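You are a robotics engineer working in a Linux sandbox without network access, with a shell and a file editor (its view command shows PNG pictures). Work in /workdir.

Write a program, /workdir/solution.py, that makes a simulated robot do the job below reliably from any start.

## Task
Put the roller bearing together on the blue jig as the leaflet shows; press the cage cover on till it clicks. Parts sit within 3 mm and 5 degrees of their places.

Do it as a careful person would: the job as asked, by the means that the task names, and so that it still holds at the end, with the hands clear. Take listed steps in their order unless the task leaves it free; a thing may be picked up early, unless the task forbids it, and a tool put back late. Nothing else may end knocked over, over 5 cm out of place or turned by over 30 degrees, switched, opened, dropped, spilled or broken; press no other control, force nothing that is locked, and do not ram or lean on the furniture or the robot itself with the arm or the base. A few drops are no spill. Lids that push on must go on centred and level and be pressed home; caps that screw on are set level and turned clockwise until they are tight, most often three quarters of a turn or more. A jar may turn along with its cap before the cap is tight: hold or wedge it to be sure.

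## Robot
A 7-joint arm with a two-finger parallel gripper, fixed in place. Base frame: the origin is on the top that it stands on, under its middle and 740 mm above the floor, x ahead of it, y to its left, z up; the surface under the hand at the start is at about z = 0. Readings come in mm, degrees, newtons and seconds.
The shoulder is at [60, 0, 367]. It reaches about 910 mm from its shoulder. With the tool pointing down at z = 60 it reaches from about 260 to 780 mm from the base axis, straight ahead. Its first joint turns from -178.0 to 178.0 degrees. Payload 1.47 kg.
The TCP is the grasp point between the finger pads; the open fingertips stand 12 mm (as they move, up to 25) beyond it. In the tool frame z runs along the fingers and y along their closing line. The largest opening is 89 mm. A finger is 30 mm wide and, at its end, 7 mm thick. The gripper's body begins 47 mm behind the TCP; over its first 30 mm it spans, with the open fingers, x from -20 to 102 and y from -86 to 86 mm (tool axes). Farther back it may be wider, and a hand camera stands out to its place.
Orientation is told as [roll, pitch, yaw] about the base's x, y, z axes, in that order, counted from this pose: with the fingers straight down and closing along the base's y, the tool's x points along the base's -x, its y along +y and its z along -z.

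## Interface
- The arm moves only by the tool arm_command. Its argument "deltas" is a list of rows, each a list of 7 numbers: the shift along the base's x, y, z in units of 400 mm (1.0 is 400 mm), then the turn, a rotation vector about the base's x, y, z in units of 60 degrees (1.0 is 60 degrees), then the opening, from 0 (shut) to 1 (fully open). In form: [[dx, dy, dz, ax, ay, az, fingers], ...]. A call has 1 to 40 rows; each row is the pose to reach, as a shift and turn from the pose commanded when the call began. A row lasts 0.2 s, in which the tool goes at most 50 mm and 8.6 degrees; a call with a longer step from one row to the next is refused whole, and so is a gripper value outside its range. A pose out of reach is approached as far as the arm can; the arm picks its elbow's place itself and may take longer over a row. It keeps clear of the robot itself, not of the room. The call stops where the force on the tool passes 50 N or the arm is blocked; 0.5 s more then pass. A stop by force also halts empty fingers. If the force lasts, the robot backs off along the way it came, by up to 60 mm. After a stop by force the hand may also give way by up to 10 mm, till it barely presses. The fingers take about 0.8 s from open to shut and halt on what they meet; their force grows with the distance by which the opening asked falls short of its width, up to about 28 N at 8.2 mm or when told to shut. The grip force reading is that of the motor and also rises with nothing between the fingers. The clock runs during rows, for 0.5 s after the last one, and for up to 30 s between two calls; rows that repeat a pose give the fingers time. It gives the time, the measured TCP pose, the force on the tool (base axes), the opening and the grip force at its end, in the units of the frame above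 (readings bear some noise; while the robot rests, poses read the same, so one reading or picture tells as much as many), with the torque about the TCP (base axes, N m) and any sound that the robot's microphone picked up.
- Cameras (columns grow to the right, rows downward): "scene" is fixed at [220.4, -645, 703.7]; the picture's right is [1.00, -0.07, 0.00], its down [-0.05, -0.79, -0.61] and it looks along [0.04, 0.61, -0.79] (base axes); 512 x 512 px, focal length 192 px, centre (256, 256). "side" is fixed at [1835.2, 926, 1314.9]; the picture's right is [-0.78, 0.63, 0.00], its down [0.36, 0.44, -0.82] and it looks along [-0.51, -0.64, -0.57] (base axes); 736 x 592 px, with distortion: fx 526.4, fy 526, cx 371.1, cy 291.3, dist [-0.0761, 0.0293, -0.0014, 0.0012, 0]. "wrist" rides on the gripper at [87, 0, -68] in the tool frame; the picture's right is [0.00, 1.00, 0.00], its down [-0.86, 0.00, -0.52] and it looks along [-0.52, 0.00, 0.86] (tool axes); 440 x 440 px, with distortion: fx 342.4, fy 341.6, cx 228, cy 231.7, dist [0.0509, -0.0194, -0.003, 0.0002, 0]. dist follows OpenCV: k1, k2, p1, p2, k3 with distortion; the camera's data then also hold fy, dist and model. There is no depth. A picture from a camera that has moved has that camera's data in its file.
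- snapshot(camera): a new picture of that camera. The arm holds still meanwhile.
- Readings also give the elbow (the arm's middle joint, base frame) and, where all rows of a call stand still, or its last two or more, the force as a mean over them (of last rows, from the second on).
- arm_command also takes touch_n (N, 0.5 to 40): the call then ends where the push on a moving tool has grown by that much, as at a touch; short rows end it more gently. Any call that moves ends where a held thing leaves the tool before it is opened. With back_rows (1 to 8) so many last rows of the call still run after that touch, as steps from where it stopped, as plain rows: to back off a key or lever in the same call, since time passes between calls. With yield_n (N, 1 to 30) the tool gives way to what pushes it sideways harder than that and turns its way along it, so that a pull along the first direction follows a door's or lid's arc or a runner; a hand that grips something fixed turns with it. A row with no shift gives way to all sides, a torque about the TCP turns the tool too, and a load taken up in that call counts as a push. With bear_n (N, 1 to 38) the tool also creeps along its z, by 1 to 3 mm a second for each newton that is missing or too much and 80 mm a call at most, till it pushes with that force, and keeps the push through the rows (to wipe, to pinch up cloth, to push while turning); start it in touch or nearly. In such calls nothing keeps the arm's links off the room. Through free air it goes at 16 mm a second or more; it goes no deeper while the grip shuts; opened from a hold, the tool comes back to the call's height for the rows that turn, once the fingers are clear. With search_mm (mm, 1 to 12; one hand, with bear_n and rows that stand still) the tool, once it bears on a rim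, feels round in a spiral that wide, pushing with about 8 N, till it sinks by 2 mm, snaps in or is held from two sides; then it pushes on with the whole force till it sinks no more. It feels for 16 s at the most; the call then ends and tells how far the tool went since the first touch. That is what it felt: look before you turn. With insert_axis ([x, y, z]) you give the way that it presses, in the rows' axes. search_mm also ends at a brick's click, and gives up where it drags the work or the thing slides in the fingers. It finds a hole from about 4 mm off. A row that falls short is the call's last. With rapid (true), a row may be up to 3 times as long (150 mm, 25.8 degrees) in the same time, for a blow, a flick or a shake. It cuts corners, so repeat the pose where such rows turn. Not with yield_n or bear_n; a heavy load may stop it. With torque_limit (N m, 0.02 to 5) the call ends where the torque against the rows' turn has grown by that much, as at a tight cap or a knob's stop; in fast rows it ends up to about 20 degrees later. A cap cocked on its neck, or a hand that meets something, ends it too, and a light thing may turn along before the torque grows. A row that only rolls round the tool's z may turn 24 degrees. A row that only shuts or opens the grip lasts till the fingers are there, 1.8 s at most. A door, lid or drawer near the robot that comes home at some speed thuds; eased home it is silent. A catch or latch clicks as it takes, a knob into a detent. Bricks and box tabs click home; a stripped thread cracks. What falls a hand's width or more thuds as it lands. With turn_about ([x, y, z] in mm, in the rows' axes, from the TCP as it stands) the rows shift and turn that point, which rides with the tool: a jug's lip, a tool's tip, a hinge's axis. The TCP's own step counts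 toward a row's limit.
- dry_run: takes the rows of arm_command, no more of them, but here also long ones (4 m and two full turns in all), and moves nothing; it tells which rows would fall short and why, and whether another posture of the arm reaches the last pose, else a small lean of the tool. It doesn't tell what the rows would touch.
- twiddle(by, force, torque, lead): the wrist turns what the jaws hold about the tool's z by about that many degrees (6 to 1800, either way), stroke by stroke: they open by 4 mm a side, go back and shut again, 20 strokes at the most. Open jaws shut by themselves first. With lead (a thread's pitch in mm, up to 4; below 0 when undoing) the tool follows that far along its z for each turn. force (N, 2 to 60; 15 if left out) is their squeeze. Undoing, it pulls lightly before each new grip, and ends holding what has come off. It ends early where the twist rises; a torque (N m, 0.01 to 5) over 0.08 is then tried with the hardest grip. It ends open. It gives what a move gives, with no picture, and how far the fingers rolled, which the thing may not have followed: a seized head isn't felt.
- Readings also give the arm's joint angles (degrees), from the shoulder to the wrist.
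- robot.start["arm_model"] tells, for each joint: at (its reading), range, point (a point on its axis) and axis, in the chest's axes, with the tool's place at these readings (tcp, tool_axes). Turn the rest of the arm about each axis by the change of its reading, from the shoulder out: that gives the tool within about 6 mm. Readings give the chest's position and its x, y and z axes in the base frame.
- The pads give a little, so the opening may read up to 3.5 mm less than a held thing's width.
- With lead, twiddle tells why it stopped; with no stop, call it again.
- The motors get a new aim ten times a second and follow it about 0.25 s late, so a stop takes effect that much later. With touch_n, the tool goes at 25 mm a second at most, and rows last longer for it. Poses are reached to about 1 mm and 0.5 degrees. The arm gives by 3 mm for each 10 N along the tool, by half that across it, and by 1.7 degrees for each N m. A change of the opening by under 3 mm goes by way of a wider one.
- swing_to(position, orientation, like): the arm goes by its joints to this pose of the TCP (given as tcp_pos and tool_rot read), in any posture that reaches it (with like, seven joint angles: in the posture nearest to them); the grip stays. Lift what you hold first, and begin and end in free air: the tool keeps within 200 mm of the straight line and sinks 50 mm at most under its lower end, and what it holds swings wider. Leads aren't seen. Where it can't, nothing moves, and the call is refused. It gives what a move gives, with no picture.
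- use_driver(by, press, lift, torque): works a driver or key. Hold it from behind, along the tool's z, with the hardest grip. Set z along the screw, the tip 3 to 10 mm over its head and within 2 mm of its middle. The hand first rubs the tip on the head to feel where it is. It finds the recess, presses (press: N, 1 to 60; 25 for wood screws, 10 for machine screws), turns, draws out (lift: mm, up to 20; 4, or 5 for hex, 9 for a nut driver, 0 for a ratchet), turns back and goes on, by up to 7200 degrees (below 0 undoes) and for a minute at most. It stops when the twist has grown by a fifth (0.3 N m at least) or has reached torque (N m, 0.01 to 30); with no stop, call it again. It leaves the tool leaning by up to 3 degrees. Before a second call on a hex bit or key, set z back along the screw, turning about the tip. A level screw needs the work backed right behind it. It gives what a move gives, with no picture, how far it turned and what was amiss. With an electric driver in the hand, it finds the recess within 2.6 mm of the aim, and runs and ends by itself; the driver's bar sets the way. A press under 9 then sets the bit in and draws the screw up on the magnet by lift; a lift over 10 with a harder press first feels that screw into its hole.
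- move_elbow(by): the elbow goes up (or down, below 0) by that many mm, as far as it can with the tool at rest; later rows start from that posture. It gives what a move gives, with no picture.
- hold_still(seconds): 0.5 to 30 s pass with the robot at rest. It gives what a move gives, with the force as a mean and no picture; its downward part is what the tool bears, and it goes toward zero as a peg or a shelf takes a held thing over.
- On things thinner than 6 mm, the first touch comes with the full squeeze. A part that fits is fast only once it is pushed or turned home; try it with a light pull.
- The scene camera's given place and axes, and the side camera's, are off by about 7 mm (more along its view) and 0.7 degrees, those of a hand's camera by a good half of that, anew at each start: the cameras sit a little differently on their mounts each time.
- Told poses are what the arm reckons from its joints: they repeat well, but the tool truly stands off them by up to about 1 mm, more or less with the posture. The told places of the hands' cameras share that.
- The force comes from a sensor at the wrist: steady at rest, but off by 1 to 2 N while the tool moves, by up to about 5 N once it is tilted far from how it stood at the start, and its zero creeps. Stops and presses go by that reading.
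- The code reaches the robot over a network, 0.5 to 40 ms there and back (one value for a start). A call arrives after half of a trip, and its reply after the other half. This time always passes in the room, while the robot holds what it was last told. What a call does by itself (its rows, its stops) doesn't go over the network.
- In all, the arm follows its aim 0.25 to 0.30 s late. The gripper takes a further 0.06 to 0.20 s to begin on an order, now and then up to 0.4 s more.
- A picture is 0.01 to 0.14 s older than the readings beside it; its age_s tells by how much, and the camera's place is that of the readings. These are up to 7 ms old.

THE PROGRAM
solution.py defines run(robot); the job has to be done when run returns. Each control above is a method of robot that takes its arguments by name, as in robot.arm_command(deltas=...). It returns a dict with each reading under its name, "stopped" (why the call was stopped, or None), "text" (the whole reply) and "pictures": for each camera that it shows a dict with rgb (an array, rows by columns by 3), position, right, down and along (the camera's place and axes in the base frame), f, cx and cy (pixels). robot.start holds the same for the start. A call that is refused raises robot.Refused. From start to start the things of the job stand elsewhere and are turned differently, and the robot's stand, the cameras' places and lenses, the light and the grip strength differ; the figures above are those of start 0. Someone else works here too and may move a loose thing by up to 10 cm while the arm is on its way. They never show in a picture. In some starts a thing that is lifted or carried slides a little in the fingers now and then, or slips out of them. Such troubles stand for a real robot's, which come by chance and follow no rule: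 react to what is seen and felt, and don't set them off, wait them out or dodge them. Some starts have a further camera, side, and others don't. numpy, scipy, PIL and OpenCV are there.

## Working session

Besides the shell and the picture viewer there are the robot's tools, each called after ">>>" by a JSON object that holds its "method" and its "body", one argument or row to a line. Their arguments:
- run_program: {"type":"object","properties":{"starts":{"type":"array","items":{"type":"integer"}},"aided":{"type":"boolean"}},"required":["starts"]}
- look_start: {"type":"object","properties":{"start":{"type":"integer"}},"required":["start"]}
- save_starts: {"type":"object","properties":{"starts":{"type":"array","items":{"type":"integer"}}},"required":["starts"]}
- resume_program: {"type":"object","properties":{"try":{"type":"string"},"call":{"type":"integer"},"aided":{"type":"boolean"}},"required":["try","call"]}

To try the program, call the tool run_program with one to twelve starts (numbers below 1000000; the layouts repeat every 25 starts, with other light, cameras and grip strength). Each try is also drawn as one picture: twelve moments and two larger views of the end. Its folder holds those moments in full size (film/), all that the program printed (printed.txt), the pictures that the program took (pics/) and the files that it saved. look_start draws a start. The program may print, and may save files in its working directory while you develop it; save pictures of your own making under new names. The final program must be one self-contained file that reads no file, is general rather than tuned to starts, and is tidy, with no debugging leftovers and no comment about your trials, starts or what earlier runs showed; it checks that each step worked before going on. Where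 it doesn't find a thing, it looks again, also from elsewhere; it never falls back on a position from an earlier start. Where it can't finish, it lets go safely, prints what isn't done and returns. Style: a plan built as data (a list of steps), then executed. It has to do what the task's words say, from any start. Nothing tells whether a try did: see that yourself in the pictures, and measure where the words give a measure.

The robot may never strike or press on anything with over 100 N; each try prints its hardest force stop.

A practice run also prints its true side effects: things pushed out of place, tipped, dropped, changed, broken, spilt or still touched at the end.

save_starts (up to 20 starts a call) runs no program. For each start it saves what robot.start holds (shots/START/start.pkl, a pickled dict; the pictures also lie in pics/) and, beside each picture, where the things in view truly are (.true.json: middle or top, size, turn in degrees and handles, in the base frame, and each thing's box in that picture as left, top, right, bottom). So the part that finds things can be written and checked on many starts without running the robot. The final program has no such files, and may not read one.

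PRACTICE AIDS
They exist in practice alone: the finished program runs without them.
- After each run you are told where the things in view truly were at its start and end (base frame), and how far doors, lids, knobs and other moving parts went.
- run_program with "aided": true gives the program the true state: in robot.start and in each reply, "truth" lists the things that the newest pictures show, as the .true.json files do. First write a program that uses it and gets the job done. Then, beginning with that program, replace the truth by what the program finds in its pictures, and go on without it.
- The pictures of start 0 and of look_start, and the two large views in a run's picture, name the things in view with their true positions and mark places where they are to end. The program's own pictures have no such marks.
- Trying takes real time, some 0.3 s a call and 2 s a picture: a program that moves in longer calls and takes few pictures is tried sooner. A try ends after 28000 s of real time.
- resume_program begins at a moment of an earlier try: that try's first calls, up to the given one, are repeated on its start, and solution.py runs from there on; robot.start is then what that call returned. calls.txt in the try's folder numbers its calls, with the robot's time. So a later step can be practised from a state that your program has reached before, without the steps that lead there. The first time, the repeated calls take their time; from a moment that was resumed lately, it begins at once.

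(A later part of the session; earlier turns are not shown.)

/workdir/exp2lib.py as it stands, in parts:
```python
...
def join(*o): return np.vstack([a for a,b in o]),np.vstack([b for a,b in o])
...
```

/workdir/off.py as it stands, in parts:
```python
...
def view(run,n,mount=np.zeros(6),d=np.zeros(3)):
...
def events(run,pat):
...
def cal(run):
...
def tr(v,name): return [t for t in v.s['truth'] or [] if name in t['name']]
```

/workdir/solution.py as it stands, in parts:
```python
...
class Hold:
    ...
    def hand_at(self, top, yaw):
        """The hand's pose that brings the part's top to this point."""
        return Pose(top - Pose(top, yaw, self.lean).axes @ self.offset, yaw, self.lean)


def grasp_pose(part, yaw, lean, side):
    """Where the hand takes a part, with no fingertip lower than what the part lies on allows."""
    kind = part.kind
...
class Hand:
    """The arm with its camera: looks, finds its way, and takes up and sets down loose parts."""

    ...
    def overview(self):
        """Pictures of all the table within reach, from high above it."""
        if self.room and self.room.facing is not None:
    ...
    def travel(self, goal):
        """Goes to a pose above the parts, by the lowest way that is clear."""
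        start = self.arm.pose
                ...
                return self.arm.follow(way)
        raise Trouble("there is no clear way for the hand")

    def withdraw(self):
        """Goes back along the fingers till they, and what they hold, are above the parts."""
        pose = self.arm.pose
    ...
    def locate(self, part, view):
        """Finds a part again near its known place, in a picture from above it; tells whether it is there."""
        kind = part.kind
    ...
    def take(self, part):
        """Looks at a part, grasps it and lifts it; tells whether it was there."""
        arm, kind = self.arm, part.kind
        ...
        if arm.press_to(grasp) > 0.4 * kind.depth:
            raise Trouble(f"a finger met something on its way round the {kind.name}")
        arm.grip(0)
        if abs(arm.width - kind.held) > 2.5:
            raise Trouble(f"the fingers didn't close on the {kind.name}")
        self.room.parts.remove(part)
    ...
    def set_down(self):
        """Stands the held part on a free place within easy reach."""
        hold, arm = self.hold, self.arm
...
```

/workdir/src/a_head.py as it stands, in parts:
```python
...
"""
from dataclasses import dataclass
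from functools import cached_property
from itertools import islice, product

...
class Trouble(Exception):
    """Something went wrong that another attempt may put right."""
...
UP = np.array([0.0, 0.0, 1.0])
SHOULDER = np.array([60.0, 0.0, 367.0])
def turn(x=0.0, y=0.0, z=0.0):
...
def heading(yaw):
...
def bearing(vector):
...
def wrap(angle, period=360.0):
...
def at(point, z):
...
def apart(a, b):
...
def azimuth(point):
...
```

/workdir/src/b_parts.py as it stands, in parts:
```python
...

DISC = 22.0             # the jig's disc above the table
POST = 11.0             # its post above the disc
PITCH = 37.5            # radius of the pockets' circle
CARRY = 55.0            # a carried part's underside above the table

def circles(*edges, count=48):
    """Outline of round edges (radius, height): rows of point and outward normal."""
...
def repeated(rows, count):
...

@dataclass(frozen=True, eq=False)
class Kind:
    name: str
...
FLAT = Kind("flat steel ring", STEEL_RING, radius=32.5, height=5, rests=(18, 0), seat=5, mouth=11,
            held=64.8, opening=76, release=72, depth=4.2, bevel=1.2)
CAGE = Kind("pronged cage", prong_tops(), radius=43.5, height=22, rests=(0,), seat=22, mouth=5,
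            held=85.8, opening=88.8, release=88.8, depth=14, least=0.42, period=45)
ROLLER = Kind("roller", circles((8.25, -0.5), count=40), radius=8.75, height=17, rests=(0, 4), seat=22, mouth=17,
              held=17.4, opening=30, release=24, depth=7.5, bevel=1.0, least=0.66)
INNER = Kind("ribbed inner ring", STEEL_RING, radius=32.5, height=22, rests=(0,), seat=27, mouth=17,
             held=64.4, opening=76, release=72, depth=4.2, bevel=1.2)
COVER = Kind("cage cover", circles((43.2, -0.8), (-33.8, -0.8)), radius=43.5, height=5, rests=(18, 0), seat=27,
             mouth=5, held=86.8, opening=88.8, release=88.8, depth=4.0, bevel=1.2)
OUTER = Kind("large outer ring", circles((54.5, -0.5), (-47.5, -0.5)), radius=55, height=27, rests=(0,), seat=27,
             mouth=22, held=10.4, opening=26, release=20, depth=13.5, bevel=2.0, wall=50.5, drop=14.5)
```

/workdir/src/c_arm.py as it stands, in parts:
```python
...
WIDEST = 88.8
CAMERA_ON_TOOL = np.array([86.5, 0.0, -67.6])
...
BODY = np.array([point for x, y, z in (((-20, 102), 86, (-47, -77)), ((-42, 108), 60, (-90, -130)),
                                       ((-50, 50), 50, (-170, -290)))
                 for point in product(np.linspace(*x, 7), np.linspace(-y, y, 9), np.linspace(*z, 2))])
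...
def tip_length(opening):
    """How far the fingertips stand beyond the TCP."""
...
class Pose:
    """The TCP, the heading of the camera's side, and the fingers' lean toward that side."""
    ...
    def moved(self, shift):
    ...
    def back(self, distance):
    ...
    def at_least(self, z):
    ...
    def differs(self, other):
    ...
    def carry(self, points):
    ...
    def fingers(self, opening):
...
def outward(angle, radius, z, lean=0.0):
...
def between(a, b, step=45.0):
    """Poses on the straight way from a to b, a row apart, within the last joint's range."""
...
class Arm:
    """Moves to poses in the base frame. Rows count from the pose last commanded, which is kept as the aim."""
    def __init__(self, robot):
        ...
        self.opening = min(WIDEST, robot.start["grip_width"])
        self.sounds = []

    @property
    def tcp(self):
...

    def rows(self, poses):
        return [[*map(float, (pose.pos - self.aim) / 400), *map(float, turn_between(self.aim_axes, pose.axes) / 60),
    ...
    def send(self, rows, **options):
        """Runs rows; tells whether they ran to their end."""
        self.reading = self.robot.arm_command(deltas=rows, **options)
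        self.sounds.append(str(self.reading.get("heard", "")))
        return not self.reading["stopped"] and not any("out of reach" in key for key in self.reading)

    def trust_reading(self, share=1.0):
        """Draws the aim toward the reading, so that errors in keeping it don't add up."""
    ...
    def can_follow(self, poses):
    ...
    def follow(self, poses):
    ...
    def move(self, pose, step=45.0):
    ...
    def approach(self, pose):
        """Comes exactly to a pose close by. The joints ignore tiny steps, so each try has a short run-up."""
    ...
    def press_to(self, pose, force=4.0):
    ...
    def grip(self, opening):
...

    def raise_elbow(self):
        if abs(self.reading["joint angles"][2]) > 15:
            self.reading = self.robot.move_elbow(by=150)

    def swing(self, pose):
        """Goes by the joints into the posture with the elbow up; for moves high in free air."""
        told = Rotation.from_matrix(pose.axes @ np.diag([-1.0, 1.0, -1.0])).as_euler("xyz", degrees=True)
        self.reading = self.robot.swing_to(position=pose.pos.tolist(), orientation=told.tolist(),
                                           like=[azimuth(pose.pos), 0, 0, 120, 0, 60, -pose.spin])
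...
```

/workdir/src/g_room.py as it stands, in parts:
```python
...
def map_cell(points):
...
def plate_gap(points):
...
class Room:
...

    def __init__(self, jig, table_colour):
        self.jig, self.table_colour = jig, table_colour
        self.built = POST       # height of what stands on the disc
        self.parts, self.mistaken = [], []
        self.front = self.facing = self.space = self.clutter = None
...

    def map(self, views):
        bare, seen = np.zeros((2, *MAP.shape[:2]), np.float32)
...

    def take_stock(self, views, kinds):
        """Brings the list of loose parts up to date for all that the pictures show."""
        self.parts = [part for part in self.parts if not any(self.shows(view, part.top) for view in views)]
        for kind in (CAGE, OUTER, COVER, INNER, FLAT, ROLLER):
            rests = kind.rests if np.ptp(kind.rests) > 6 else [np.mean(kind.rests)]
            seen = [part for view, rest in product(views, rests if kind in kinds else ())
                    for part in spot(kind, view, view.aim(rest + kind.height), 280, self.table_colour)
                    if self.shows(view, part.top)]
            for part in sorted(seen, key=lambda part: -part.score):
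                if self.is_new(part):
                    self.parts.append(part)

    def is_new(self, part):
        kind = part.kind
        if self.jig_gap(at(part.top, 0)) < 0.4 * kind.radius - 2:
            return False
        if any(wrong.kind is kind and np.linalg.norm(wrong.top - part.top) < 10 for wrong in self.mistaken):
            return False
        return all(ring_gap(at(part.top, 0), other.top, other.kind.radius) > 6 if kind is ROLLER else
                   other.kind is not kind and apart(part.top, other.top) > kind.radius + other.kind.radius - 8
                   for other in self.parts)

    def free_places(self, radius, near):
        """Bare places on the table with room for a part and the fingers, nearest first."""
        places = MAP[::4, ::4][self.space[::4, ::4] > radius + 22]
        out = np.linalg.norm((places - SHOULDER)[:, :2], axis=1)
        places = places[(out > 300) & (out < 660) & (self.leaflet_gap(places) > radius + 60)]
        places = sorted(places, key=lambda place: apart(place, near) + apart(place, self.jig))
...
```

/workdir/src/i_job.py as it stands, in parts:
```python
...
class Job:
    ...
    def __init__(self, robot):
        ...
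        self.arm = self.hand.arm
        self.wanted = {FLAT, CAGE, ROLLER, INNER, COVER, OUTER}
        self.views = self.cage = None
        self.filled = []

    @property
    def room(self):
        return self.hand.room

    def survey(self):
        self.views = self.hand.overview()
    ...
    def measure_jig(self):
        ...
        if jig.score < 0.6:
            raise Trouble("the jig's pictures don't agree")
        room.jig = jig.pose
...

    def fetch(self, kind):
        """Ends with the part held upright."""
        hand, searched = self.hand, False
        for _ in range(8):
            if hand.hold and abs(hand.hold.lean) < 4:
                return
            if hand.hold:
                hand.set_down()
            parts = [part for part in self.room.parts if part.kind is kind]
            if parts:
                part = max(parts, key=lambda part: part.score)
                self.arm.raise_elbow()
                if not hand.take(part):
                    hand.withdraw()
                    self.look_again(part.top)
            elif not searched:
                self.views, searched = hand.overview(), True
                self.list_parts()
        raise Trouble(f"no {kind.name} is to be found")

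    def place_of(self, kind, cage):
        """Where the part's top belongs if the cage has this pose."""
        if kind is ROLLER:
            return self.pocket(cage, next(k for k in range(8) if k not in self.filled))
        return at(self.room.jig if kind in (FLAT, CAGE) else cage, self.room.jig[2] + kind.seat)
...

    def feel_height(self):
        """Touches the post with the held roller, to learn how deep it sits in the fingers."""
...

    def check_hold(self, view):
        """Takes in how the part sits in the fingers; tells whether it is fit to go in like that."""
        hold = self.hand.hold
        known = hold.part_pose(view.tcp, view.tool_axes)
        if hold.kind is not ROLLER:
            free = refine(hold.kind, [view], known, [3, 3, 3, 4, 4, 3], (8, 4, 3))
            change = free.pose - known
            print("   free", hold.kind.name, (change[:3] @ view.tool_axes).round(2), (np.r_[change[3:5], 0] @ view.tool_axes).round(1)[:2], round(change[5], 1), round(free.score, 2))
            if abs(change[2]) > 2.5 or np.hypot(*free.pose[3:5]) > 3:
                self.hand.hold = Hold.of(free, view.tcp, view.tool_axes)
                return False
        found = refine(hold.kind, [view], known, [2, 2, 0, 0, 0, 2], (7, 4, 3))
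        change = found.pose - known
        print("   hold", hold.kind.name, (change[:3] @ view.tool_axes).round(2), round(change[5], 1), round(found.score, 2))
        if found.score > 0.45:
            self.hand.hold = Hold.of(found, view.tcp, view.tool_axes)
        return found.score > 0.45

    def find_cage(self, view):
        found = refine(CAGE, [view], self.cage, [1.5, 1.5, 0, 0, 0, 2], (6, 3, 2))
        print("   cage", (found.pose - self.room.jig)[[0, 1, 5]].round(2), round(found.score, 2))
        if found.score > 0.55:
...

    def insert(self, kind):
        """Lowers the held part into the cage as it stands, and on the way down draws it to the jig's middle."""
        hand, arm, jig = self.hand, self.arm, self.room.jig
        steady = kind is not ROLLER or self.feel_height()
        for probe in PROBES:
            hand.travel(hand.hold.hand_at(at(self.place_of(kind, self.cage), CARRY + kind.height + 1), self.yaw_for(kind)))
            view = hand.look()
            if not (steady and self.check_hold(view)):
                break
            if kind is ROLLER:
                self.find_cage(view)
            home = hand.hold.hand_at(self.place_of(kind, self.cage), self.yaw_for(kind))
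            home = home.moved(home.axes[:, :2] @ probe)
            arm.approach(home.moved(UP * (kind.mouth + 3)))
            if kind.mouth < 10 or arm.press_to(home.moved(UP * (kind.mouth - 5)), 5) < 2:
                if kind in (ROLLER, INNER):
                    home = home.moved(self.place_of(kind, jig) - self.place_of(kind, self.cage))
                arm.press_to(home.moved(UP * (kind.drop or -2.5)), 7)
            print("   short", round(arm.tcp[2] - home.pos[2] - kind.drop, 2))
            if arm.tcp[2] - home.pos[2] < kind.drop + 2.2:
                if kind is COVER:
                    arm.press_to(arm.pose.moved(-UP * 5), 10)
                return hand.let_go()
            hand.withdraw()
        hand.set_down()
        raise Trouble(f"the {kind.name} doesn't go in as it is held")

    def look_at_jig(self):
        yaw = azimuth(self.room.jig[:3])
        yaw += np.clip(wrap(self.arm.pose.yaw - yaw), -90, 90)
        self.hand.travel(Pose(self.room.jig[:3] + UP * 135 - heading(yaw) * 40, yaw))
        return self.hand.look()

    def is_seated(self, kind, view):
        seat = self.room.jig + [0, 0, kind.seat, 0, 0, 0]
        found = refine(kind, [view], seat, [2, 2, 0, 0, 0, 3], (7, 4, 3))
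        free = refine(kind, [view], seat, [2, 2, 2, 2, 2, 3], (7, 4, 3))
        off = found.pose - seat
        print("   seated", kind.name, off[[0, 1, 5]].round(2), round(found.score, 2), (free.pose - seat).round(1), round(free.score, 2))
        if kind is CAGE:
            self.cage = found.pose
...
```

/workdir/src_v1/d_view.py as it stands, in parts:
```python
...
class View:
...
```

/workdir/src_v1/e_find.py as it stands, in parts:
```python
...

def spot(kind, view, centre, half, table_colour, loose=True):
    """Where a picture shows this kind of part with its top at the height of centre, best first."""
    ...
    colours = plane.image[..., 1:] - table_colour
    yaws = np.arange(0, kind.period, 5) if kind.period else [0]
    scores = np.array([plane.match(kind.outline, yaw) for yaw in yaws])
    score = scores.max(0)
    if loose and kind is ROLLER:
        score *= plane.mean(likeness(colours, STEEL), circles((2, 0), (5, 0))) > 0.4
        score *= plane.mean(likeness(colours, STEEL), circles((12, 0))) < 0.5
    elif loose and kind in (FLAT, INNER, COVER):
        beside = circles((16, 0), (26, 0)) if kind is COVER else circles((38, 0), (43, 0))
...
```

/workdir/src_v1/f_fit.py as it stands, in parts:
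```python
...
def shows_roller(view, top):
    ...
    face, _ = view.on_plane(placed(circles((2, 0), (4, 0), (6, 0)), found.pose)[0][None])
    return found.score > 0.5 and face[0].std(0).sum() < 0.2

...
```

```bash
cd /workdir; cat runs/017_*/printed.txt | grep -E "^   (seated|free|hold)" | grep -v "hold roller" | sort -k1,1 -k2,2 -s | cut -c1-150; cat runs/017_*/printed.txt | grep "hold roller" | awk '{print $NF}' | sort | uniq -c; cat runs/01[5-7]_*/printed.txt | grep -B2 -A1 "'snap'" | cut -c1-250 | head -20
```

```text
   free cage cover [-0.11  0.38  0.36] [-0.8  0.2] 0.0 0.8
   free cage cover [ 0.17  0.23 -0.14] [0.4 0.2] 0.0 0.72
   free cage cover [-1.46 -0.22  1.85] [-0.3 -1.2] 0.0 0.58
   free cage cover [-0.98  0.45  0.72] [-0.1 -0.6] 0.0 0.61
   free flat steel ring [-0.39  0.26 -0.14] [-0.1  0. ] 0.0 0.9
   free flat steel ring [-0.32  0.04 -0.38] [-0.1  0.1] 0.0 0.92
   free flat steel ring [-0.31 -0.18  0.11] [-0.1 -0.4] 0.0 0.89
   free flat steel ring [-0.22 -0.26 -0.05] [-0.2 -0.1] 0.0 0.89
   free flat steel ring [-0.01 -0.05  0.17] [-0.2 -0.6] 0.0 0.8
   free flat steel ring [0.18 0.18 0.31] [0.5 0.1] 0.0 0.87
   free large outer ring [-0.88  1.03  1.38] [-0.8  0.2] 0.0 0.75
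   free large outer ring [0.62 0.06 2.25] [-2.8 -1.6] 0.0 0.84
   free large outer ring [ 0.96 -0.29 -0.05] [-0.5 -1.3] 0.0 0.76
   free large outer ring [ 0.11 -0.11  1.2 ] [ 1.6 -1.1] 0.0 0.79
   free pronged cage [-0.33  0.24  0.48] [-0.2 -0.2] 0.2 0.84
   free pronged cage [-0.93  0.22  0.49] [0.2 0.1] -0.2 0.88
   free pronged cage [-0.43 -0.03  0.65] [ 0.1 -0.1] 0.1 0.87
   free pronged cage [-0.64 -0.31  1.1 ] [-0.2 -0.1] -0.2 0.82
   free pronged cage [-0.85 -0.12  0.67] [ 0.  -0.3] -0.1 0.78
   free pronged cage [-1.32 -0.01  1.02] [-0.1 -0.2] 0.0 0.93
   free ribbed inner ring [ 0.25  0.22 -0.97] [0.2 0.2] 0.0 0.93
   free ribbed inner ring [ 0.09 -0.11 -1.15] [-0.3  0.2] 0.0 0.95
   free ribbed inner ring [ 0.6  -0.06 -0.62] [ 0.1 -0.2] 0.0 0.93
   free ribbed inner ring [ 0.67 -0.32 -0.62] [0.  0.2] 0.0 0.89
   free ribbed inner ring [ 0.19  0.04 -0.42] [-0.1 -0.4] 0.0 0.89
   hold cage cover [0.1 0.3 0. ] 0.0 0.78
   hold cage cover [0.01 0.16 0.  ] 0.0 0.71
   hold cage cover [ 0.08 -0.31  0.  ] 0.0 0.82
   hold cage cover [-0.37  0.39  0.  ] 0.0 0.56
   hold flat steel ring [-0.5   0.28 -0.  ] 0.0 0.95
   hold flat steel ring [-0.62  0.11  0.  ] 0.0 1.0
   hold flat steel ring [-0.2  -0.11  0.  ] 0.0 0.89
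   hold flat steel ring [-0.24 -0.17  0.  ] 0.0 0.89
   hold flat steel ring [ 0.22  0.01 -0.  ] 0.0 0.96
   hold flat steel ring [ 0.55 -0.04 -0.  ] 0.0 0.87
   hold large outer ring [-0.25  0.71  0.  ] 0.0 0.77
   hold large outer ring [ 1.84  1.03 -0.01] 0.0 0.73
   hold large outer ring [1.13 0.15 0.  ] 0.0 0.76
   hold large outer ring [ 0.73 -0.63 -0.  ] 0.0 0.69
   hold pronged cage [ 0.14  0.25 -0.  ] 0.1 0.76
   hold pronged cage [-0.49  0.2   0.  ] -0.1 0.8
   hold pronged cage [ 0.2  -0.01  0.  ] 0.1 0.67
   hold pronged cage [ 0.57 -0.35 -0.  ] -0.2 0.66
   hold pronged cage [-0.05 -0.08 -0.  ] -0.2 0.88
   hold pronged cage [-0.19 -0.04  0.  ] -0.0 0.83
   hold ribbed inner ring [-0.48  0.16 -0.  ] 0.0 0.86
   hold ribbed inner ring [-0.59  0.06 -0.  ] 0.0 0.86
   hold ribbed inner ring [ 0.08 -0.18  0.  ] 0.0 0.87
   hold ribbed inner ring [ 0.04 -0.3   0.  ] 0.0 0.92
   hold ribbed inner ring [0.01 0.11 0.  ] 0.0 0.83
   seated cage cover [-0.9  -0.39  0.  ] 0.75 [-1.3 -0.6 -1.9  1.  -0.6  0. ] 0.95
   seated cage cover [-0.05 -0.2   0.  ] 0.7 [-0.2 -0.3 -1.7  1.5  0.5  0. ] 0.84
   seated cage cover [-0.33 -1.04  0.  ] 0.75 [-0.5 -0.9 -1.6 -0.9 -0.5  0. ] 0.94
   seated cage cover [-0.13 -0.19  0.  ] 0.85 [-0.4 -0.1 -1.3 -0.6  0.1  0. ] 0.9
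   seated flat steel ring [0.38 0.18 0.  ] 0.93 [-0.9  0.1  0.3  0.4 -5.9  0. ] 0.84
   seated flat steel ring [ 0.42 -0.29  0.  ] 0.95 [-0.4  0.1  1.2 -3.1 -5.2  0. ] 0.91
   seated flat steel ring [0.22 0.18 0.  ] 0.9 [-0.5  0.1  1.6  0.5 -5.9  0. ] 0.91
   seated flat steel ring [0.01 0.28 0.  ] 0.99 [-0.6 -0.7  0.5  5.1 -2.7  0. ] 0.82
   seated flat steel ring [0.11 0.2  0.  ] 0.84 [-0.8 -0.6  0.8  4.  -4.7  0. ] 0.82
   seated flat steel ring [-0.36  0.09  0.  ] 0.97 [-0.8 -0.6  0.   3.3 -2.1  0. ] 0.88
   seated large outer ring [ 0.37 -1.34  0.  ] 0.74 [ 0.8 -1.2  0.2 -0.2  0.8  0. ] 0.75
   seated large outer ring [-0.12  0.61  0.  ] 0.47 [ 0.5  0.6  0.5 -0.   0.8  0. ] 0.44
   seated large outer ring [-0.06 -1.34  0.  ] 0.56 [ 0.5 -0.6  0.3 -1.2  0.8  0. ] 0.66
   seated large outer ring [ 0.85 -1.02  0.  ] 0.67 [ 0.6 -0.8  1.9  0.5 -1.6  0. ] 0.52
   seated pronged cage [ 1.04  0.2  -0.21] 0.95 [ 0.7  0.2 -0.9 -0.3 -0.3 -0.1] 0.89
   seated pronged cage [ 0.64 -0.5   0.21] 0.93 [ 0.5 -0.4 -0.7 -0.1 -0.1  0.2] 0.95
   seated pronged cage [ 0.83  0.72 -0.22] 0.9 [ 0.6  0.7 -0.7 -0.  -0.2 -0.2] 0.9
   seated pronged cage [0.29 0.51 0.02] 0.94 [ 0.3  0.5 -0.2 -0.3  0.1  0. ] 0.95
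   seated pronged cage [-0.06  0.48  0.36] 0.93 [-0.2  0.4 -0.8 -0.5 -0.2  0.4] 0.91
   seated pronged cage [0.66 0.61 0.16] 0.95 [ 0.4  0.6 -1.  -0.5 -0.5  0.2] 0.92
   seated ribbed inner ring [-0.24 -0.18  0.  ] 0.92 [ 0.4 -0.2  1.8 -0.   0.5  0. ] 0.93
   seated ribbed inner ring [ 0.02 -0.25  0.  ] 0.88 [-0.  -0.6  1.8  0.4 -3.   0. ] 0.95
   seated ribbed inner ring [ 0.77 -0.16  0.  ] 0.85 [ 0.2 -0.1 -1.7  0.1  0.3  0. ] 0.86
   seated ribbed inner ring [ 0.3  -0.56  0.  ] 0.95 [ 0.4 -0.5  2.   2.7 -0.7  0. ] 0.93
   seated ribbed inner ring [ 0.22 -0.03  0.  ] 0.95 [ 0.7  0.5  3.9  3.2 -2.   0. ] 0.95
      1 0.9
      3 0.95
     40 1.0
  #676 arm_c 2  t748.4 [503.4 134.2 66.2] [-0.2 0.0 -156.1] F[0.3 0.0 -1.1] w86.7 g27.2 J[0 30 15 129 -19 24 6]  
  #677 arm_c 2  t749.3 [503.0 134.3 66.2] [0.1 0.4 -156.1] F[0.2 0.0 -0.8] w86.7 g27.3 J[0 29 15 129 -19 23 7]  
  #678 arm_c 6 {'touch_n': 5} t751.1 [501.9 133.5 58.0] [0.0 0.4 -156.1] F[0.6 -0.2 -2.1] w86.7 g27.5 J[0 30 14 129 -20 22 7] stopped in row 6: the force on the tool changed by as much as was aske {'heard': 'snap'}
   short -0.24
--
  #481 arm_c 4  t520.5 [500.8 134.2 65.9] [0.0 0.0 -157.5] F[0.5 0.0 -0.6] w86.7 g28.0 J[18 28 -1 130 2 22 -7]  
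  #482 arm_c 4  t521.8 [500.9 133.3 66.8] [0.0 0.0 -157.5] F[0.5 -0.1 -0.7] w86.7 g27.5 J[18 28 -1 130 2 22 -7]  
  #483 arm_c 5 {'touch_n': 7} t523.5 [501.6 133.4 58.8] [0.1 0.1 -157.5] F[0.0 -0.1 0.3] w86.7 g27.9 J[18 29 -1 130 2 21 -7] stopped in row 5: the force on the tool changed by as much as was aske {'heard': 'snap'}
   short 0.3
--
   hold cage cover [0.01 0.16 0.  ] 0.0 0.71
  #479 arm_c 4  t516.2 [558.5 148.9 67.0] [0.1 -0.1 -157.6] F[0.2 0.0 -0.6] w86.4 g22.3 J[9 35 7 116 -9 29 1]  
  #480 arm_c 5 {'touch_n': 7} t518.0 [559.1 149.1 59.4] [-0.1 0.2 -157.6] F[0.0 0.2 0.5] w86.4 g22.9 J[9 36 7 116 -9 28 0] stopped in row 5: the force on the tool changed by as much as was aske {'heard': 'snap'}
   short 0.3
--
  #435 arm_c 4  t480.5 [400.0 209.6 65.9] [0.0 0.5 -157.7] F[0.3 0.3 -1.8] w86.8 g22.6 J[64 25 -26 142 34 19 -16]  
  #436 arm_c 4  t481.9 [400.4 209.1 66.3] [0.2 0.0 -157.7] F[0.2 0.4 -1.5] w86.8 g22.9 J[64 25 -27 141 34 20 -15]  
  #437 arm_c 5 {'touch_n': 7} t483.5 [401.0 209.6 58.6] [0.1 0.1 -157.8] F[0.5 0.4 0.1] w86.8 g22.0 J[62 26 -25 141 35 19 -17] stopped in row 5: the force on the tool changed by as much as was aske {'heard': 'snap'}
   short 0.4
--
```

```bash
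cd /workdir; cp -r src src_v2; cat > t19.py <<'E'
from off import *
F=[];U=[]
for run in ('017_start0','017_start3','017_start5','017_start17','017_start1','017_start6'):
    d,J,m,tc=cal(run)
    for n,l in events(run,r'^   cage'):
        v=view(run,n,m,d)
        if v.tcp[2]<140: continue
        cage=refine(CAGE,[v],J+[0,0,22,0,0,0],[1.5,1.5,0,0,0,2],(6,3,2)).pose
        for k in range(8):
            top=at(cage[:3]+heading(cage[5]+45*k)*PITCH,J[2]+22)
            f=refine(ROLLER,[v],np.r_[top,0,0,0],[1,1,0,0,0,0],(3,2))
            face,_=v.on_plane(placed(circles((2,0),(4,0),(6,0)),f.pose)[0][None])
            true=any(apart(t['centre'],top)<5 for t in tr(v,'roller'))
            (F if true else U).append((f.score,face[0].std(0).sum(),apart(f.top,top)))
for A in (F,U): print(len(A),np.percentile(A,[0,2,10,50,90,98,100],axis=0).T)
E
python t19.py
```

```text
181 [[0.7  0.8  0.9  1.   1.   1.   1.  ]
 [0.01 0.02 0.02 0.02 0.03 0.04 0.05]
 [0.02 0.1  0.18 0.42 0.71 0.96 1.01]]
147 [[0.4  0.42 0.53 0.65 0.8  0.85 0.93]
 [0.3  0.31 0.34 0.44 0.55 0.59 0.6 ]
 [0.06 0.15 0.3  0.6  1.35 1.76 1.96]]
```

```bash
cd /workdir; python - <<'E'
import re
def sub(f,a,b,n=1):
    s=open('src/'+f).read(); assert s.count(a)>=1,(f,a); 
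    if n==1: assert s.count(a)==1,(f,a,s.count(a))
    open('src/'+f,'w').write(s.replace(a,b))
sub('a_head.py','from dataclasses import dataclass\n','from dataclasses import dataclass, replace\n')
sub('a_head.py','from itertools import islice, product','from itertools import product')
sub('b_parts.py','DISC = 22.0             # the jig\'s disc above the table\n','PLATE, DISC = 12.0, 22.0    # the jig\'s plate and disc above the table\n')
sub('b_parts.py','POST = 11.0             #','POST = 11.0                 #')
sub('b_parts.py','PITCH = 37.5            #','PITCH = 37.5                #')
sub('b_parts.py','CARRY = 55.0            #','CARRY = 58.0                #')
sub('b_parts.py','''@dataclass(frozen=True, eq=False)
class Kind:''','''def barrel_top():
    """Outline of the bright part of a roller that lies along x; the rest of it mirrors the table."""
    return repeated([(8.2, y, -4, 1, 0, 0) for y in np.linspace(-5.4, 5.4, 8)]
                    + [(x, 6.4, -4, 0, 1, 0) for x in np.linspace(-7, 7, 10)], 2)


@dataclass(frozen=True, eq=False)
class Kind:''')
sub('b_parts.py','''INNER = Kind(''','''LYING = replace(ROLLER, outline=barrel_top(), height=17.5, depth=13, bevel=0.0, least=0.6, period=180)
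INNER = Kind(''')
s=open('src/b_parts.py').read()+'ROLLERS = (ROLLER, LYING)\n'; open('src/b_parts.py','w').write(s)

sub('c_arm.py','''        self.reading = self.robot.arm_command(deltas=rows, **options)
        self.sounds.append(str(self.reading.get("heard", "")))
        return''','''        held = self.width if self.opening == 0 and len(rows) > 1 else 0
        self.reading = self.robot.arm_command(deltas=rows, **options)
        self.clicks += any(sound in str(self.reading.get("heard")) for sound in ("snap", "click"))
        if self.width < held - 3:
            self.trust_reading()
            raise Trouble("the part slipped out of the fingers")
        return''')
sub('c_arm.py','        self.sounds = []\n','        self.clicks = 0\n')
sub('c_arm.py','''    def raise_elbow(self):
        if abs(self.reading["joint angles"][2]) > 15:
            self.reading = self.robot.move_elbow(by=150)

''','')
sub('c_arm.py','''    def rows(self, poses):''','''    @property
    def elbow_aside(self):
        return abs(self.reading["joint angles"][2]) > 30

    def rows(self, poses):''')

sub('e_find.py','''    yaws = np.arange(0, kind.period, 5) if kind.period else [0]''','''    yaws = np.arange(0, kind.period, min(10, kind.period / 9)) if kind.period else [0]''')
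sub('e_find.py','''    if loose and kind is ROLLER:''','''    if kind in ROLLERS:''')
sub('e_find.py','circles((12, 0))) < 0.5','circles((13, 0))) < 0.5')
sub('e_find.py','''    elif loose and kind in (FLAT, INNER, COVER):''','''    elif kind in (FLAT, INNER, COVER):''')
sub('e_find.py',''', table_colour, loose=True):''',''', table_colour):''')
sub('f_fit.py','found.score > 0.5 and face[0].std(0).sum() < 0.2','found.score > 0.55 and face[0].std(0).sum() < 0.12')

s=open('src/g_room.py').read()
a=s.index('    def take_stock'); b=s.index('    def free_places')
s=s[:a]+'''    def take_stock(self, views, kinds):
        """Brings the list of loose parts up to date for all that the pictures show."""
        self.parts = [part for part in self.parts if not any(self.shows(view, part.top) for view in views)]
        for kind in kinds:
            rests = (np.mean(kind.rests), PLATE, DISC) if kind in ROLLERS else kind.rests
            seen = [part for view, rest in product(views, rests)
                    for part in spot(kind, view, view.aim(self.table + rest + kind.height), 280, self.table_colour)
                    if self.shows(view, part.top)]
            for part in sorted(seen, key=lambda part: -part.score):
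                if self.is_new(part):
                    self.parts.append(part)

    def is_new(self, part):
        kind, foot = part.kind, part.top - UP * part.kind.height
        if kind in ROLLERS:
            return (abs(foot[2] - self.floor(foot)) < 5 and apart(foot, self.jig) > CAGE.radius + 6
                    and all(ring_gap(at(foot, 0), other.top, other.kind.radius) > 6 for other in self.parts))
        return (self.jig_gap(at(foot, 0)) > 0.4 * kind.radius - 2
                and all(other.kind is not kind and apart(foot, other.top) > kind.radius + other.kind.radius - 8
                        for other in self.parts))

    def doubts(self, part):
        """How often the hand has failed to get a part at this place."""
        return sum(apart(place, part.top) < 15 for place in self.missed)

'''+s[b:]
s=s.replace("self.parts, self.mistaken = [], []","self.parts, self.missed = [], []")
s=s.replace('''    def map(self, views):''','''    def floor(self, point):
        """The height of the jig's disc, its plate or the table under a point."""
        on_plate = np.abs((point - self.jig[:3]) @ turn(z=self.jig[5]))[:2].max() < 70
        return self.table + (DISC if apart(point, self.jig) < 58 else PLATE * on_plate)

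    def map(self, views):''')
s=s.replace("(out > 300) & (out < 660)","(out > 320) & (out < 620)")
open('src/g_room.py','w').write(s)
E
cat > src/h_hand.py <<'E'


# --------------------------------------------------------------------------- taking and carrying

SURVEY = [outward(angle * way, radius, 350, lean) for radius, lean, way in ((420, 20, 1), (300, 3, -1), (600, 31, 1))
          for angle in range(-90, 91, 30)]
LEANS = (0, 10, -10, 18, -18, 26, -26, 34, 42, 50, 58)
LOOK, HOVER = 105.0, 24.0       # how far back from a grasp the hand takes its two looks


@dataclass
class Hold:
    """How a part sits in the fingers: its middle and its axes, in the tool's frame."""
    kind: Kind
    middle: np.ndarray
    axes: np.ndarray

    @classmethod
    def of(cls, part, tcp, axes):
        own = turn(*part.pose[3:5]) @ turn(z=part.pose[5])
        return cls(part.kind, (part.top - own[:, 2] * part.kind.height / 2 - tcp) @ axes, axes.T @ own)

    def part_pose(self, tcp, axes):
        own = axes @ self.axes
        tilt = np.degrees(np.cross(UP, own[:, 2]))[:2]
        top = tcp + axes @ self.middle + own[:, 2] * self.kind.height / 2
        return np.r_[top, tilt, bearing(turn(*tilt).T @ own[:, 0])]

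    @property
    def lean(self):
        """The hand's lean at which the part stands upright, or near enough to settle so."""
        level = float(np.degrees(np.arctan2(self.axes[0, 2], -self.axes[2, 2])))
        return standing_lean(level) if self.kind is LYING else level

    @property
    def is_level(self):
        """Whether the part is upright when the fingers point down."""
        return self.kind is not LYING and -self.axes[2, 2] > np.cos(np.radians(4))

    @property
    def shape(self):
        radius, half = self.kind.radius, self.kind.height / 2
        return self.middle + circles((radius, half), (radius, -half), count=16)[:, :3] @ self.axes.T

    def hand_at(self, top, yaw):
        """The hand's pose that brings the part's top to this point."""
        return Pose(top - UP * self.kind.height / 2 - Pose(top, yaw, self.lean).axes @ self.middle, yaw, self.lean)


def standing_lean(lean):
    """The lean that comes nearest to standing up a roller that was taken lying, at this lean."""
    return 54 if lean < 18 else -18


def grasp_pose(part, yaw, lean, side):
    """Where the hand takes a part, with no fingertip lower than what the part lies on allows."""
    kind = part.kind
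    axes = Pose(part.top, yaw, lean).axes
    pad = part.top - UP * kind.depth / 2 + side * kind.wall * axes[:, 1]
    pose = Pose(pad - axes[:, 2] * (tip_length(kind.held) - kind.depth / 2), yaw, lean)
    foot = part.top[2] - kind.height
    on_rails = kind in (FLAT, COVER) and foot > 14
    too_low = foot + (-9 if on_rails else 0.7) - pose.fingers(kind.held)[:, 2].min()
    if lean and too_low > 0:
        return pose.moved(UP * too_low + heading(yaw) * np.clip(too_low / np.tan(np.radians(lean)), -9, 9))
    return pose


def grasp_options(part):
    """The ways to take a part (yaw, lean and side), each with a price for the handling that it leaves to do."""
    kind = part.kind
    for lean, side in product(LEANS, (1, -1) if kind.wall else (0,)):
        for twist in range(0, 360, 90 if kind is LYING else kind.period if kind.period and not lean else 15):
            if kind is LYING:
                price = 150 if twist % 180 else 2 * (90 - abs(standing_lean(lean) - lean))
            else:
                price = 30 * (lean != 0) + 0.5 * abs(lean)
            yield (part.pose[5] + twist, lean, side), price


class Hand:
    """The arm with its camera: looks, finds its way, and takes up and sets down loose parts."""

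    def __init__(self, robot):
        self.robot, self.arm = robot, Arm(robot)
        self.mount, self.offsets = np.zeros(6), []
        self.room = self.hold = None
        self.chance = np.random.default_rng(0)

    def look(self):
        reply = self.robot.snapshot(camera="wrist")
        picture = reply["pictures"]["wrist"]
        self.offsets.append(picture["position"] - self.arm.tcp - self.arm.axes @ CAMERA_ON_TOOL)
        return View(picture, np.mean(self.offsets, 0), self.arm.width, self.mount)

    def overview(self):
        """Pictures of all the table within reach, from high above it."""
        if self.room and self.room.facing is not None:
            self.travel(outward(azimuth(self.arm.tcp), 400, 420))
        else:
            self.arm.move(self.arm.pose.at_least(420), 20)
        views = []
        for pose in SURVEY:
            try:
                self.arm.swing(pose)
            except self.robot.Refused:
                continue
            if self.arm.opening < WIDEST:
                self.arm.grip(WIDEST)
            views.append(self.look())
        self.arm.swing(outward(azimuth(self.room.jig[:3]) if self.room else 0, 400, 350))
        return views

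    def raise_elbow(self):
        if self.arm.elbow_aside:
            high = outward(azimuth(self.arm.tcp), 400, 350)
            self.travel(high)
            self.arm.swing(high)

    def is_clear(self, pose):
        low = pose.fingers(self.arm.width)
        if self.hold:
            low = np.vstack([low, pose.carry(self.hold.shape)])
        return (self.room.tall_gap(pose, self.arm.width) > 6 and self.room.low_gap(low) > 1
                and self.room.leaflet_gap(low).min() > 6 and plate_gap(low).min() > 6)

    def travel(self, goal):
        """Goes to a pose above the parts, by the lowest way that is clear."""
        start = self.arm.pose
        for z, radius in product((0, 150, 230, 350), (None, 430, 320)):
            stops = [start.at_least(z), goal.at_least(z)]
            if radius:
                stops[1:1] = [Pose(outward(azimuth(stop.pos), radius, stop.pos[2]).pos, stop.yaw, stop.lean)
                              for stop in stops]
            stops = [start, *stops, goal]
            way = [pose for a, b in zip(stops, stops[1:]) if a.differs(b) for pose in between(a, b, 36)] or [goal]
            if all(self.is_clear(pose) for pose in way[:-1]) and self.arm.can_follow(way):
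                return self.arm.follow(way)
        raise Trouble("there is no clear way for the hand")

    def withdraw(self):
        """Goes back along the fingers till they, and what they hold, are above the parts."""
        pose = self.arm.pose
        low = pose.fingers(self.arm.width) if not self.hold else pose.carry(self.hold.shape)
        missing = CARRY - low[:, 2].min()
        if missing > 1:
            raised = pose.moved(UP * min(missing, 12))
            clear = raised.back((missing - min(missing, 12)) / -pose.axes[2, 2])
            self.arm.follow(between(pose, raised, 6) + between(raised, clear, 14))

    def best_pose(self, poses, prices, opening, part=None):
        """Which of the poses near the table the arm reaches at the least price, twist and crowding, or None."""
        def cost(pose):
            tall = min(self.room.tall_gap(pose.back(distance), opening) for distance in (0, 35, 70, LOOK))
            tips = pose.fingers(opening)
            low = min(self.room.low_gap(tips, part), self.room.low_gap(pose.carry(BODY)) - 5)
            crowding = self.room.clutter[map_cell(tips[tips[:, 2] < tips[:, 2].min() + 15])].mean()
            folded = np.linalg.norm(pose.wrist - SHOULDER) < 200
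            return (1000 * (tall < 7) + 2 * max(0, 28 - tall) + 12 * max(0, 5 - low) + 0.5 * max(0, 20 - low)
                    + 25 * crowding + 0.06 * abs(pose.spin) + 3 * folded * max(0, abs(pose.spin) - 20))

        ranked = sorted((cost(pose) + prices[index], index) for index, pose in enumerate(poses)
                        if pose.in_reach and pose.back(LOOK).in_reach)
        for price, index in ranked[:60]:
            pose = poses[index]
            over = Pose(outward(azimuth(pose.pos), 430, 200).pos, pose.yaw, pose.lean)
            if price < 1000 and self.arm.can_follow(between(self.arm.pose, over, 90) + [pose.back(LOOK), pose]):
                return index
        return None

    def choose_grasp(self, part, doubts):
        """The yaw, lean and side with which to take a part; after failures, other ones get their turn."""
        options, prices = zip(*grasp_options(part))
        prices = prices + self.chance.uniform(0, 60 * doubts, len(prices))
        index = self.best_pose([grasp_pose(part, *option) for option in options], prices, part.kind.opening, part)
        if index is None:
            raise Trouble(f"the hand can't get at the {part.kind.name}")
        return options[index]

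    def locate(self, part, view):
        """Finds a part again near its known place, in a picture from above it; tells whether it is there."""
        seen = [other for kind in (ROLLERS if part.kind in ROLLERS else [part.kind])
                for other in spot(kind, view, part.top, 25, self.room.table_colour)]
        if not seen:
            return False
        guess = min(seen, key=lambda other: apart(other.top, part.top) - 60 * other.score)
        period = guess.kind.period
        guess.pose[5] = part.pose[5] + (wrap(guess.pose[5] - part.pose[5], period) if period else 0)
        found = refine(guess.kind, [view], guess.pose, [3, 3, 0, 0, 0, 3])
        if found.score > 0.5:
            part.pose, part.kind = found.pose, found.kind
        return found.score > 0.5

    def pin_down(self, part, far, near):
        """Fixes a part's pose from two looks; if they tell what it lies on, the nearer one tells where."""
        kind = part.kind
        found = both = refine(kind, [far, near], part.pose, [3, 3, 3, 0, 0, 3], (8, 4, 3))
        tops = self.room.table + kind.height + np.array(kind.rests)
        z = tops[np.abs(tops + 0.5 - both.top[2]).argmin()]
        if abs(z - both.top[2]) < 3 and abs(self.arm.pose.lean) < 20:
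            ray = both.top - near.pos
            guess = np.r_[near.pos + ray * (z - near.pos[2]) / ray[2], both.pose[3:]]
            found = refine(kind, [near], guess, [1, 1, 0, 0, 0, 2], (3, 3))
        print("   pin", kind.name, round(z - both.top[2], 2), round(z, 1), round(both.score, 2), round(found.score, 2))
        if found.score > 0.45:
            part.pose = found.pose
        return found.score > 0.45

    def take(self, part, doubts):
        """Looks at a part, grasps it and lifts it; tells whether it was there."""
        arm = self.arm
        arm.grip(part.kind.opening)
        for _ in range(3):
            known, (yaw, lean, side) = replace(part), self.choose_grasp(part, doubts)
            self.travel(grasp_pose(part, yaw, lean, side).back(LOOK))
            far = self.look()
            if not self.locate(part, far):
                return False
            twist = part.pose[5] - known.pose[5]
            if part.kind is known.kind and apart(known.top, part.top) < 8 and abs(twist) < 15:
                break
        kind, yaw = part.kind, yaw + twist
        arm.move(grasp_pose(part, yaw, lean, side).back(HOVER + kind.depth / 2), 25)
        if kind is not LYING and not self.pin_down(part, far, self.look()):
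            return False
        grasp = grasp_pose(part, yaw, lean, side)
        arm.approach(grasp.back(kind.depth + 3))
        if arm.press_to(grasp) > 0.4 * kind.depth:
            raise Trouble(f"a finger met something on its way round the {kind.name}")
        arm.grip(0)
        if abs(arm.width - kind.held) > 2.5:
            raise Trouble(f"the fingers didn't close on the {kind.name}")
        self.room.parts.remove(part)
        self.hold = Hold.of(part, arm.tcp, arm.axes)
        self.hold.middle[1] = -side * kind.wall
        self.withdraw()
        return True

    def let_go(self):
        self.arm.grip(self.hold.kind.release)
        self.hold = None
        self.withdraw()

    def set_down(self):
        """Stands the held part on a free place within easy reach."""
        hold, arm = self.hold, self.arm
        kind = ROLLER if hold.kind is LYING else hold.kind
        for place in self.room.free_places(kind.radius, arm.tcp)[:60:4]:
            top = at(place, self.room.table + kind.height)
            poses = [hold.hand_at(top, yaw) for yaw in range(0, 360, 20)]
            index = self.best_pose(poses, np.zeros(len(poses)), kind.release)
            if index is None:
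                continue
            self.travel(poses[index].moved(UP * (CARRY + 5)))
            arm.move(poses[index].moved(UP * 22), 12)
            if arm.press_to(poses[index].moved(-UP * 6)) < 19:
                self.room.parts.append(Sighting(np.r_[top, 0, 0, hold.part_pose(arm.tcp, arm.axes)[5]], 1.0, kind))
                return self.let_go()
            self.withdraw()
        raise Trouble(f"there is no free place for the {kind.name}")
E
python - <<'E'
s=open('/workdir/src/i_job.py').read()
def cut(a,b,new):
    global s
    i=s.index(a); j=s.index(b,i) if b else len(s); s=s[:i]+new+s[j:]
s=s.replace('''        self.wanted = {FLAT, CAGE, ROLLER, INNER, COVER, OUTER}
        self.views = self.cage = None
        self.filled = []
''','''        self.wanted = [CAGE, OUTER, COVER, INNER, FLAT, ROLLER, LYING]
        self.views = self.cage = self.lost_at = None
        self.filled = []
        self.unsure = False
''')
cut('    def fetch(self','    def place_of','''    def fetch(self, kind):
        """Ends with the part held level."""
        hand, room, searched = self.hand, self.room, False
        for _ in range(12):
            if hand.hold and hand.hold.is_level:
                return
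            if hand.hold:
                hand.set_down()
            part = max((part for part in room.parts if part.kind.name == kind.name), default=None,
                       key=lambda part: part.score - 0.3 * room.doubts(part))
            if not searched and (part is None or room.doubts(part) > 2):
                self.views, searched = hand.overview(), True
                self.list_parts()
            elif part:
                hand.raise_elbow()
                room.missed.append(part.top)
                if hand.take(part, room.doubts(part) - 1):
                    room.missed.pop()
                else:
                    hand.withdraw()
                    self.look_again(part.top)
        raise Trouble(f"no {kind.name} is to be found")

''')
cut('    def feel_height','    def find_cage','''    def check_hold(self, view):
        """Takes in how the part sits in the fingers; tells whether it is fit to go in like that.

        The flat pads leave it little play, so where it seems to have shifted far, it has slid down.
        """
        hold = self.hand.hold
        known = hold.part_pose(view.tcp, view.tool_axes)
        found = refine(hold.kind, [view], known, [2, 2, 0, 0, 0, 2], (7, 4, 3))
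        print("   hold", hold.kind.name, ((found.top - known[:3]) @ view.tool_axes).round(2), round(found.score, 2))
        if found.score < 0.55 or apart(found.top, known) > (2.4 if hold.kind.wall else 1.2):
            guesses = (known - [0, 0, slide, 0, 0, 0] for slide in (1.5, 4.5, 7.5))
            slid = max((refine(hold.kind, [view], guess, [0.2, 0.2, 3, 0, 0, 2]) for guess in guesses),
                       key=lambda other: other.score)
            print("   slid", ((slid.top - known[:3]) @ view.tool_axes).round(2), round(slid.score, 2))
            if slid.score > found.score - 0.1:
                found = slid
        if found.score > 0.45:
            self.hand.hold = Hold.of(found, view.tcp, view.tool_axes)
        return found.score > 0.45

''')
cut('    def insert(self',None,'''    def insert(self, kind):
        """Lowers the held part into the cage as it stands, and on the way down draws it to the jig's middle."""
        hand, arm = self.hand, self.arm
        for probe in PROBES:
            above = at(self.place_of(kind, self.cage), CARRY + kind.height + 1)
            hand.travel(hand.hold.hand_at(above, self.yaw_for(kind)))
            view = hand.look()
            if not self.check_hold(view):
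                break
            if kind is ROLLER:
                self.find_cage(view)
            home = hand.hold.hand_at(self.place_of(kind, self.cage), self.yaw_for(kind))
            home = home.moved(home.axes[:, :2] @ probe)
            arm.approach(home.moved(UP * (kind.mouth + 3)))
            if kind.mouth < 10 or arm.press_to(home.moved(UP * (kind.mouth - 5)), 5) < 2:
                if kind in (ROLLER, INNER):
                    true = np.r_[self.cage[:5] if kind is ROLLER else self.room.jig[:5], self.room.jig[5]]
                    home = home.moved(self.place_of(kind, true) - self.place_of(kind, self.cage))
                arm.press_to(home.moved(UP * (kind.drop or -2.5)), 7)
            print("   short", round(arm.tcp[2] - home.pos[2] - kind.drop, 2))
            if arm.tcp[2] - home.pos[2] < kind.drop + 2.2:
                if kind is COVER:
                    arm.press_to(arm.pose.moved(-UP * 5), 10)
                return hand.let_go()
            hand.withdraw()
        hand.set_down()
        raise Trouble(f"the {kind.name} doesn't go in as it is held")

    def look_at_jig(self):
        yaw = azimuth(self.room.jig[:3])
        yaw += np.clip(wrap(self.arm.pose.yaw - yaw), -90, 90)
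        self.hand.travel(Pose(self.room.jig[:3] + UP * 135 - heading(yaw) * 40, yaw))
        return self.hand.look()

    def is_fitted(self, kind, count):
        """Whether a look at the jig shows the part in its place, or so many rollers."""
        view = self.look_at_jig()
        if kind is ROLLER:
            self.find_cage(view)
            self.filled = [k for k in range(8) if shows_roller(view, self.pocket(self.cage, k))]
            return len(self.filled) >= count
        seat = self.room.jig + [0, 0, kind.seat, 0, 0, 0]
        found = refine(kind, [view], seat, [2, 2, 0, 0, 0, 3], (7, 4, 3))
        print("   seated", kind.name, (found.pose - seat)[[0, 1, 5]].round(2), round(found.score, 2))
        if found.score < 0.55 or apart(found.top, seat) > 2.6 or abs(found.pose[5] - seat[5]) > 4:
            return False
        if kind is CAGE:
            self.cage = found.pose
        return True

    def fit(self, kind, count=1):
        """Fetches a part and puts it in its place, unless it has come to rest there already."""
        if self.hand.hold or not self.unsure or not self.is_fitted(kind, count):
            self.fetch(kind)
            self.insert(kind)
            self.room.built = max(self.room.built, kind.seat)
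            if not self.is_fitted(kind, count):
                raise Trouble(f"the {kind.name} isn't in its place")
        self.unsure, self.room.built = False, max(self.room.built, kind.seat)
        if kind is not ROLLER or count == 8:
            self.wanted = [other for other in self.wanted if other.name != kind.name]

    def press_round(self, kind, force):
        """Presses on a ring's top with the shut fingertips, at four places; tells how high it stands at the most."""
        hand, arm, jig = self.hand, self.arm, self.room.jig
        arm.grip(0)
        heights = []
        for angle in azimuth(jig[:3]) + np.array([0, 180, 90, 270]):
            yaw = azimuth(jig[:3]) + 90 * (abs(wrap(angle - azimuth(jig[:3]), 180)) < 45)
            home = Pose(jig[:3] + heading(angle) * (kind.radius - 2) + UP * (kind.seat + tip_length(0)), yaw)
            hand.travel(home.moved(UP * 20))
            heights.append(arm.press_to(home.moved(-UP * 6), force) - 6)
            arm.move(home.moved(UP * 20), 10)
        print("   round", np.round(heights, 2))
        return max(heights)

    def hear_click(self):
        if not self.arm.clicks:
            self.press_round(COVER, 15)
        if not self.arm.clicks:
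            raise Trouble("the cover didn't click")

    def feel_outer_ring(self):
        if self.press_round(OUTER, 5) > 2:
            raise Trouble("the outer ring stands too high")

    def recover(self):
        """Gets the hand clear after a trouble, and looks for a part that it has lost."""
        hand, arm = self.hand, self.arm
        if self.room is None:
            return
        self.unsure = True
        if hand.hold and abs(arm.width - hand.hold.kind.held) > 3:
            hand.hold, self.lost_at = None, arm.tcp
        if not hand.hold and arm.opening == 0:
            arm.grip(arm.width + 8)
        hand.withdraw()
        if self.lost_at is not None:
            place, self.lost_at = self.lost_at, None
            self.look_again(place)

    def leave(self):
        """Puts down what the hand holds and takes it away from the work."""
        if self.hand.hold:
            self.hand.set_down()
        self.hand.withdraw()
        self.hand.travel(outward(azimuth(self.room.jig[:3]), 380, 220))


PLAN = [("look over the table", Job.survey, ()),
        ("measure the jig", Job.measure_jig, ()),
        ("find the parts", Job.list_parts, ()),
        ("lay the flat steel ring over the post", Job.fit, (FLAT,)),
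        ("set the cage round it", Job.fit, (CAGE,)),
        *((f"stand roller {count} in a pocket", Job.fit, (ROLLER, count)) for count in range(1, 9)),
        ("lower the inner ring between the rollers", Job.fit, (INNER,)),
        ("press the cage cover on", Job.fit, (COVER,)),
        ("make sure that the cover has clicked", Job.hear_click, ()),
        ("lower the outer ring over the rollers", Job.fit, (OUTER,)),
        ("make sure that the outer ring is down", Job.feel_outer_ring, ()),
        ("take the hand away", Job.leave, ())]
ATTEMPTS = 6


def attempt(job, name, step, arguments):
    """Runs a step, and again after a trouble; tells whether it worked."""
    for number in range(ATTEMPTS):
        try:
            if number:
                job.recover()
            step(job, *arguments)
            return True
        except (Trouble, job.hand.robot.Refused) as trouble:
            print(f"{name}: {trouble}")
    return False


def run(robot):
    job = Job(robot)
    for number, step in enumerate(PLAN):
        print("==", step[0])
        if not attempt(job, *step):
            print("Not done:", "; ".join(name for name, _, _ in PLAN[number:-1]))
            if job.cage is not None:
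                attempt(job, *PLAN[-1])
            return
    print("The bearing is assembled.")
''')
open('/workdir/src/i_job.py','w').write(s)
E
./mk.sh; cat t9.py
```

```text
1288 solution.py
from off import *
R=pickle.load(open('surv.pkl','rb'))
NAMES={FLAT:'flat steel ring',CAGE:'pronged cage',ROLLER:'bearing roller',INNER:'ribbed inner ring',COVER:'cage cover',OUTER:'large outer ring'}
for run in SURV[int(sys.argv[1])::2]:
    vs=[view(run,n) for n in range(1,nsnap(run)+1)]; J,tc,S,T=R[run]; t0=time.time()
    seen=[(jig, v) for v in vs for jig in [spot_jig(v)] if jig]
    jig, v = max(seen, key=lambda pair: pair[0].score - apart(pair[0].top, pair[1].aim(DISC)) / 2000)
    L=[t for t in T if t['name']=='leaflet' and apart(t['centre'],J)<500][0]
    room=Room(np.r_[jig.pose[:5],jig_yaw(v,jig.top,tc)],tc); room.map(vs); t1=time.time()
    f=at(L['centre'],0)+heading(L['yaw']-90)*96.5; e=(room.front-f)@turn(z=L['yaw']-90)
    room.take_stock(vs,set(NAMES))
    miss=[t['name'] for t in T if t['name'] in NAMES.values() and not any(NAMES[p.kind]==t['name'] and apart(p.top,t['centre'])<14 and abs(p.top[2]-t['foot_top_z'][1])<5 for p in room.parts)]
    false=[(p.kind.name,p.top.round().tolist(),round(float(p.score),2)) for p in room.parts if not any(NAMES[p.kind]==t['name'] and apart(p.top,t['centre'])<14 for t in T)]
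    print(run[-3:],f"jigyaw {wrap(room.jig[5]-L['yaw'],90):.1f} leaf {e[:2].round()} {wrap(room.facing-L['yaw']+90):.0f} n{len(room.parts)} miss {miss} false {false} free {[len(room.free_places(r,J)) for r in (9,55)]} {t1-t0:.0f}+{time.time()-t1:.0f}s",flush=True)
```

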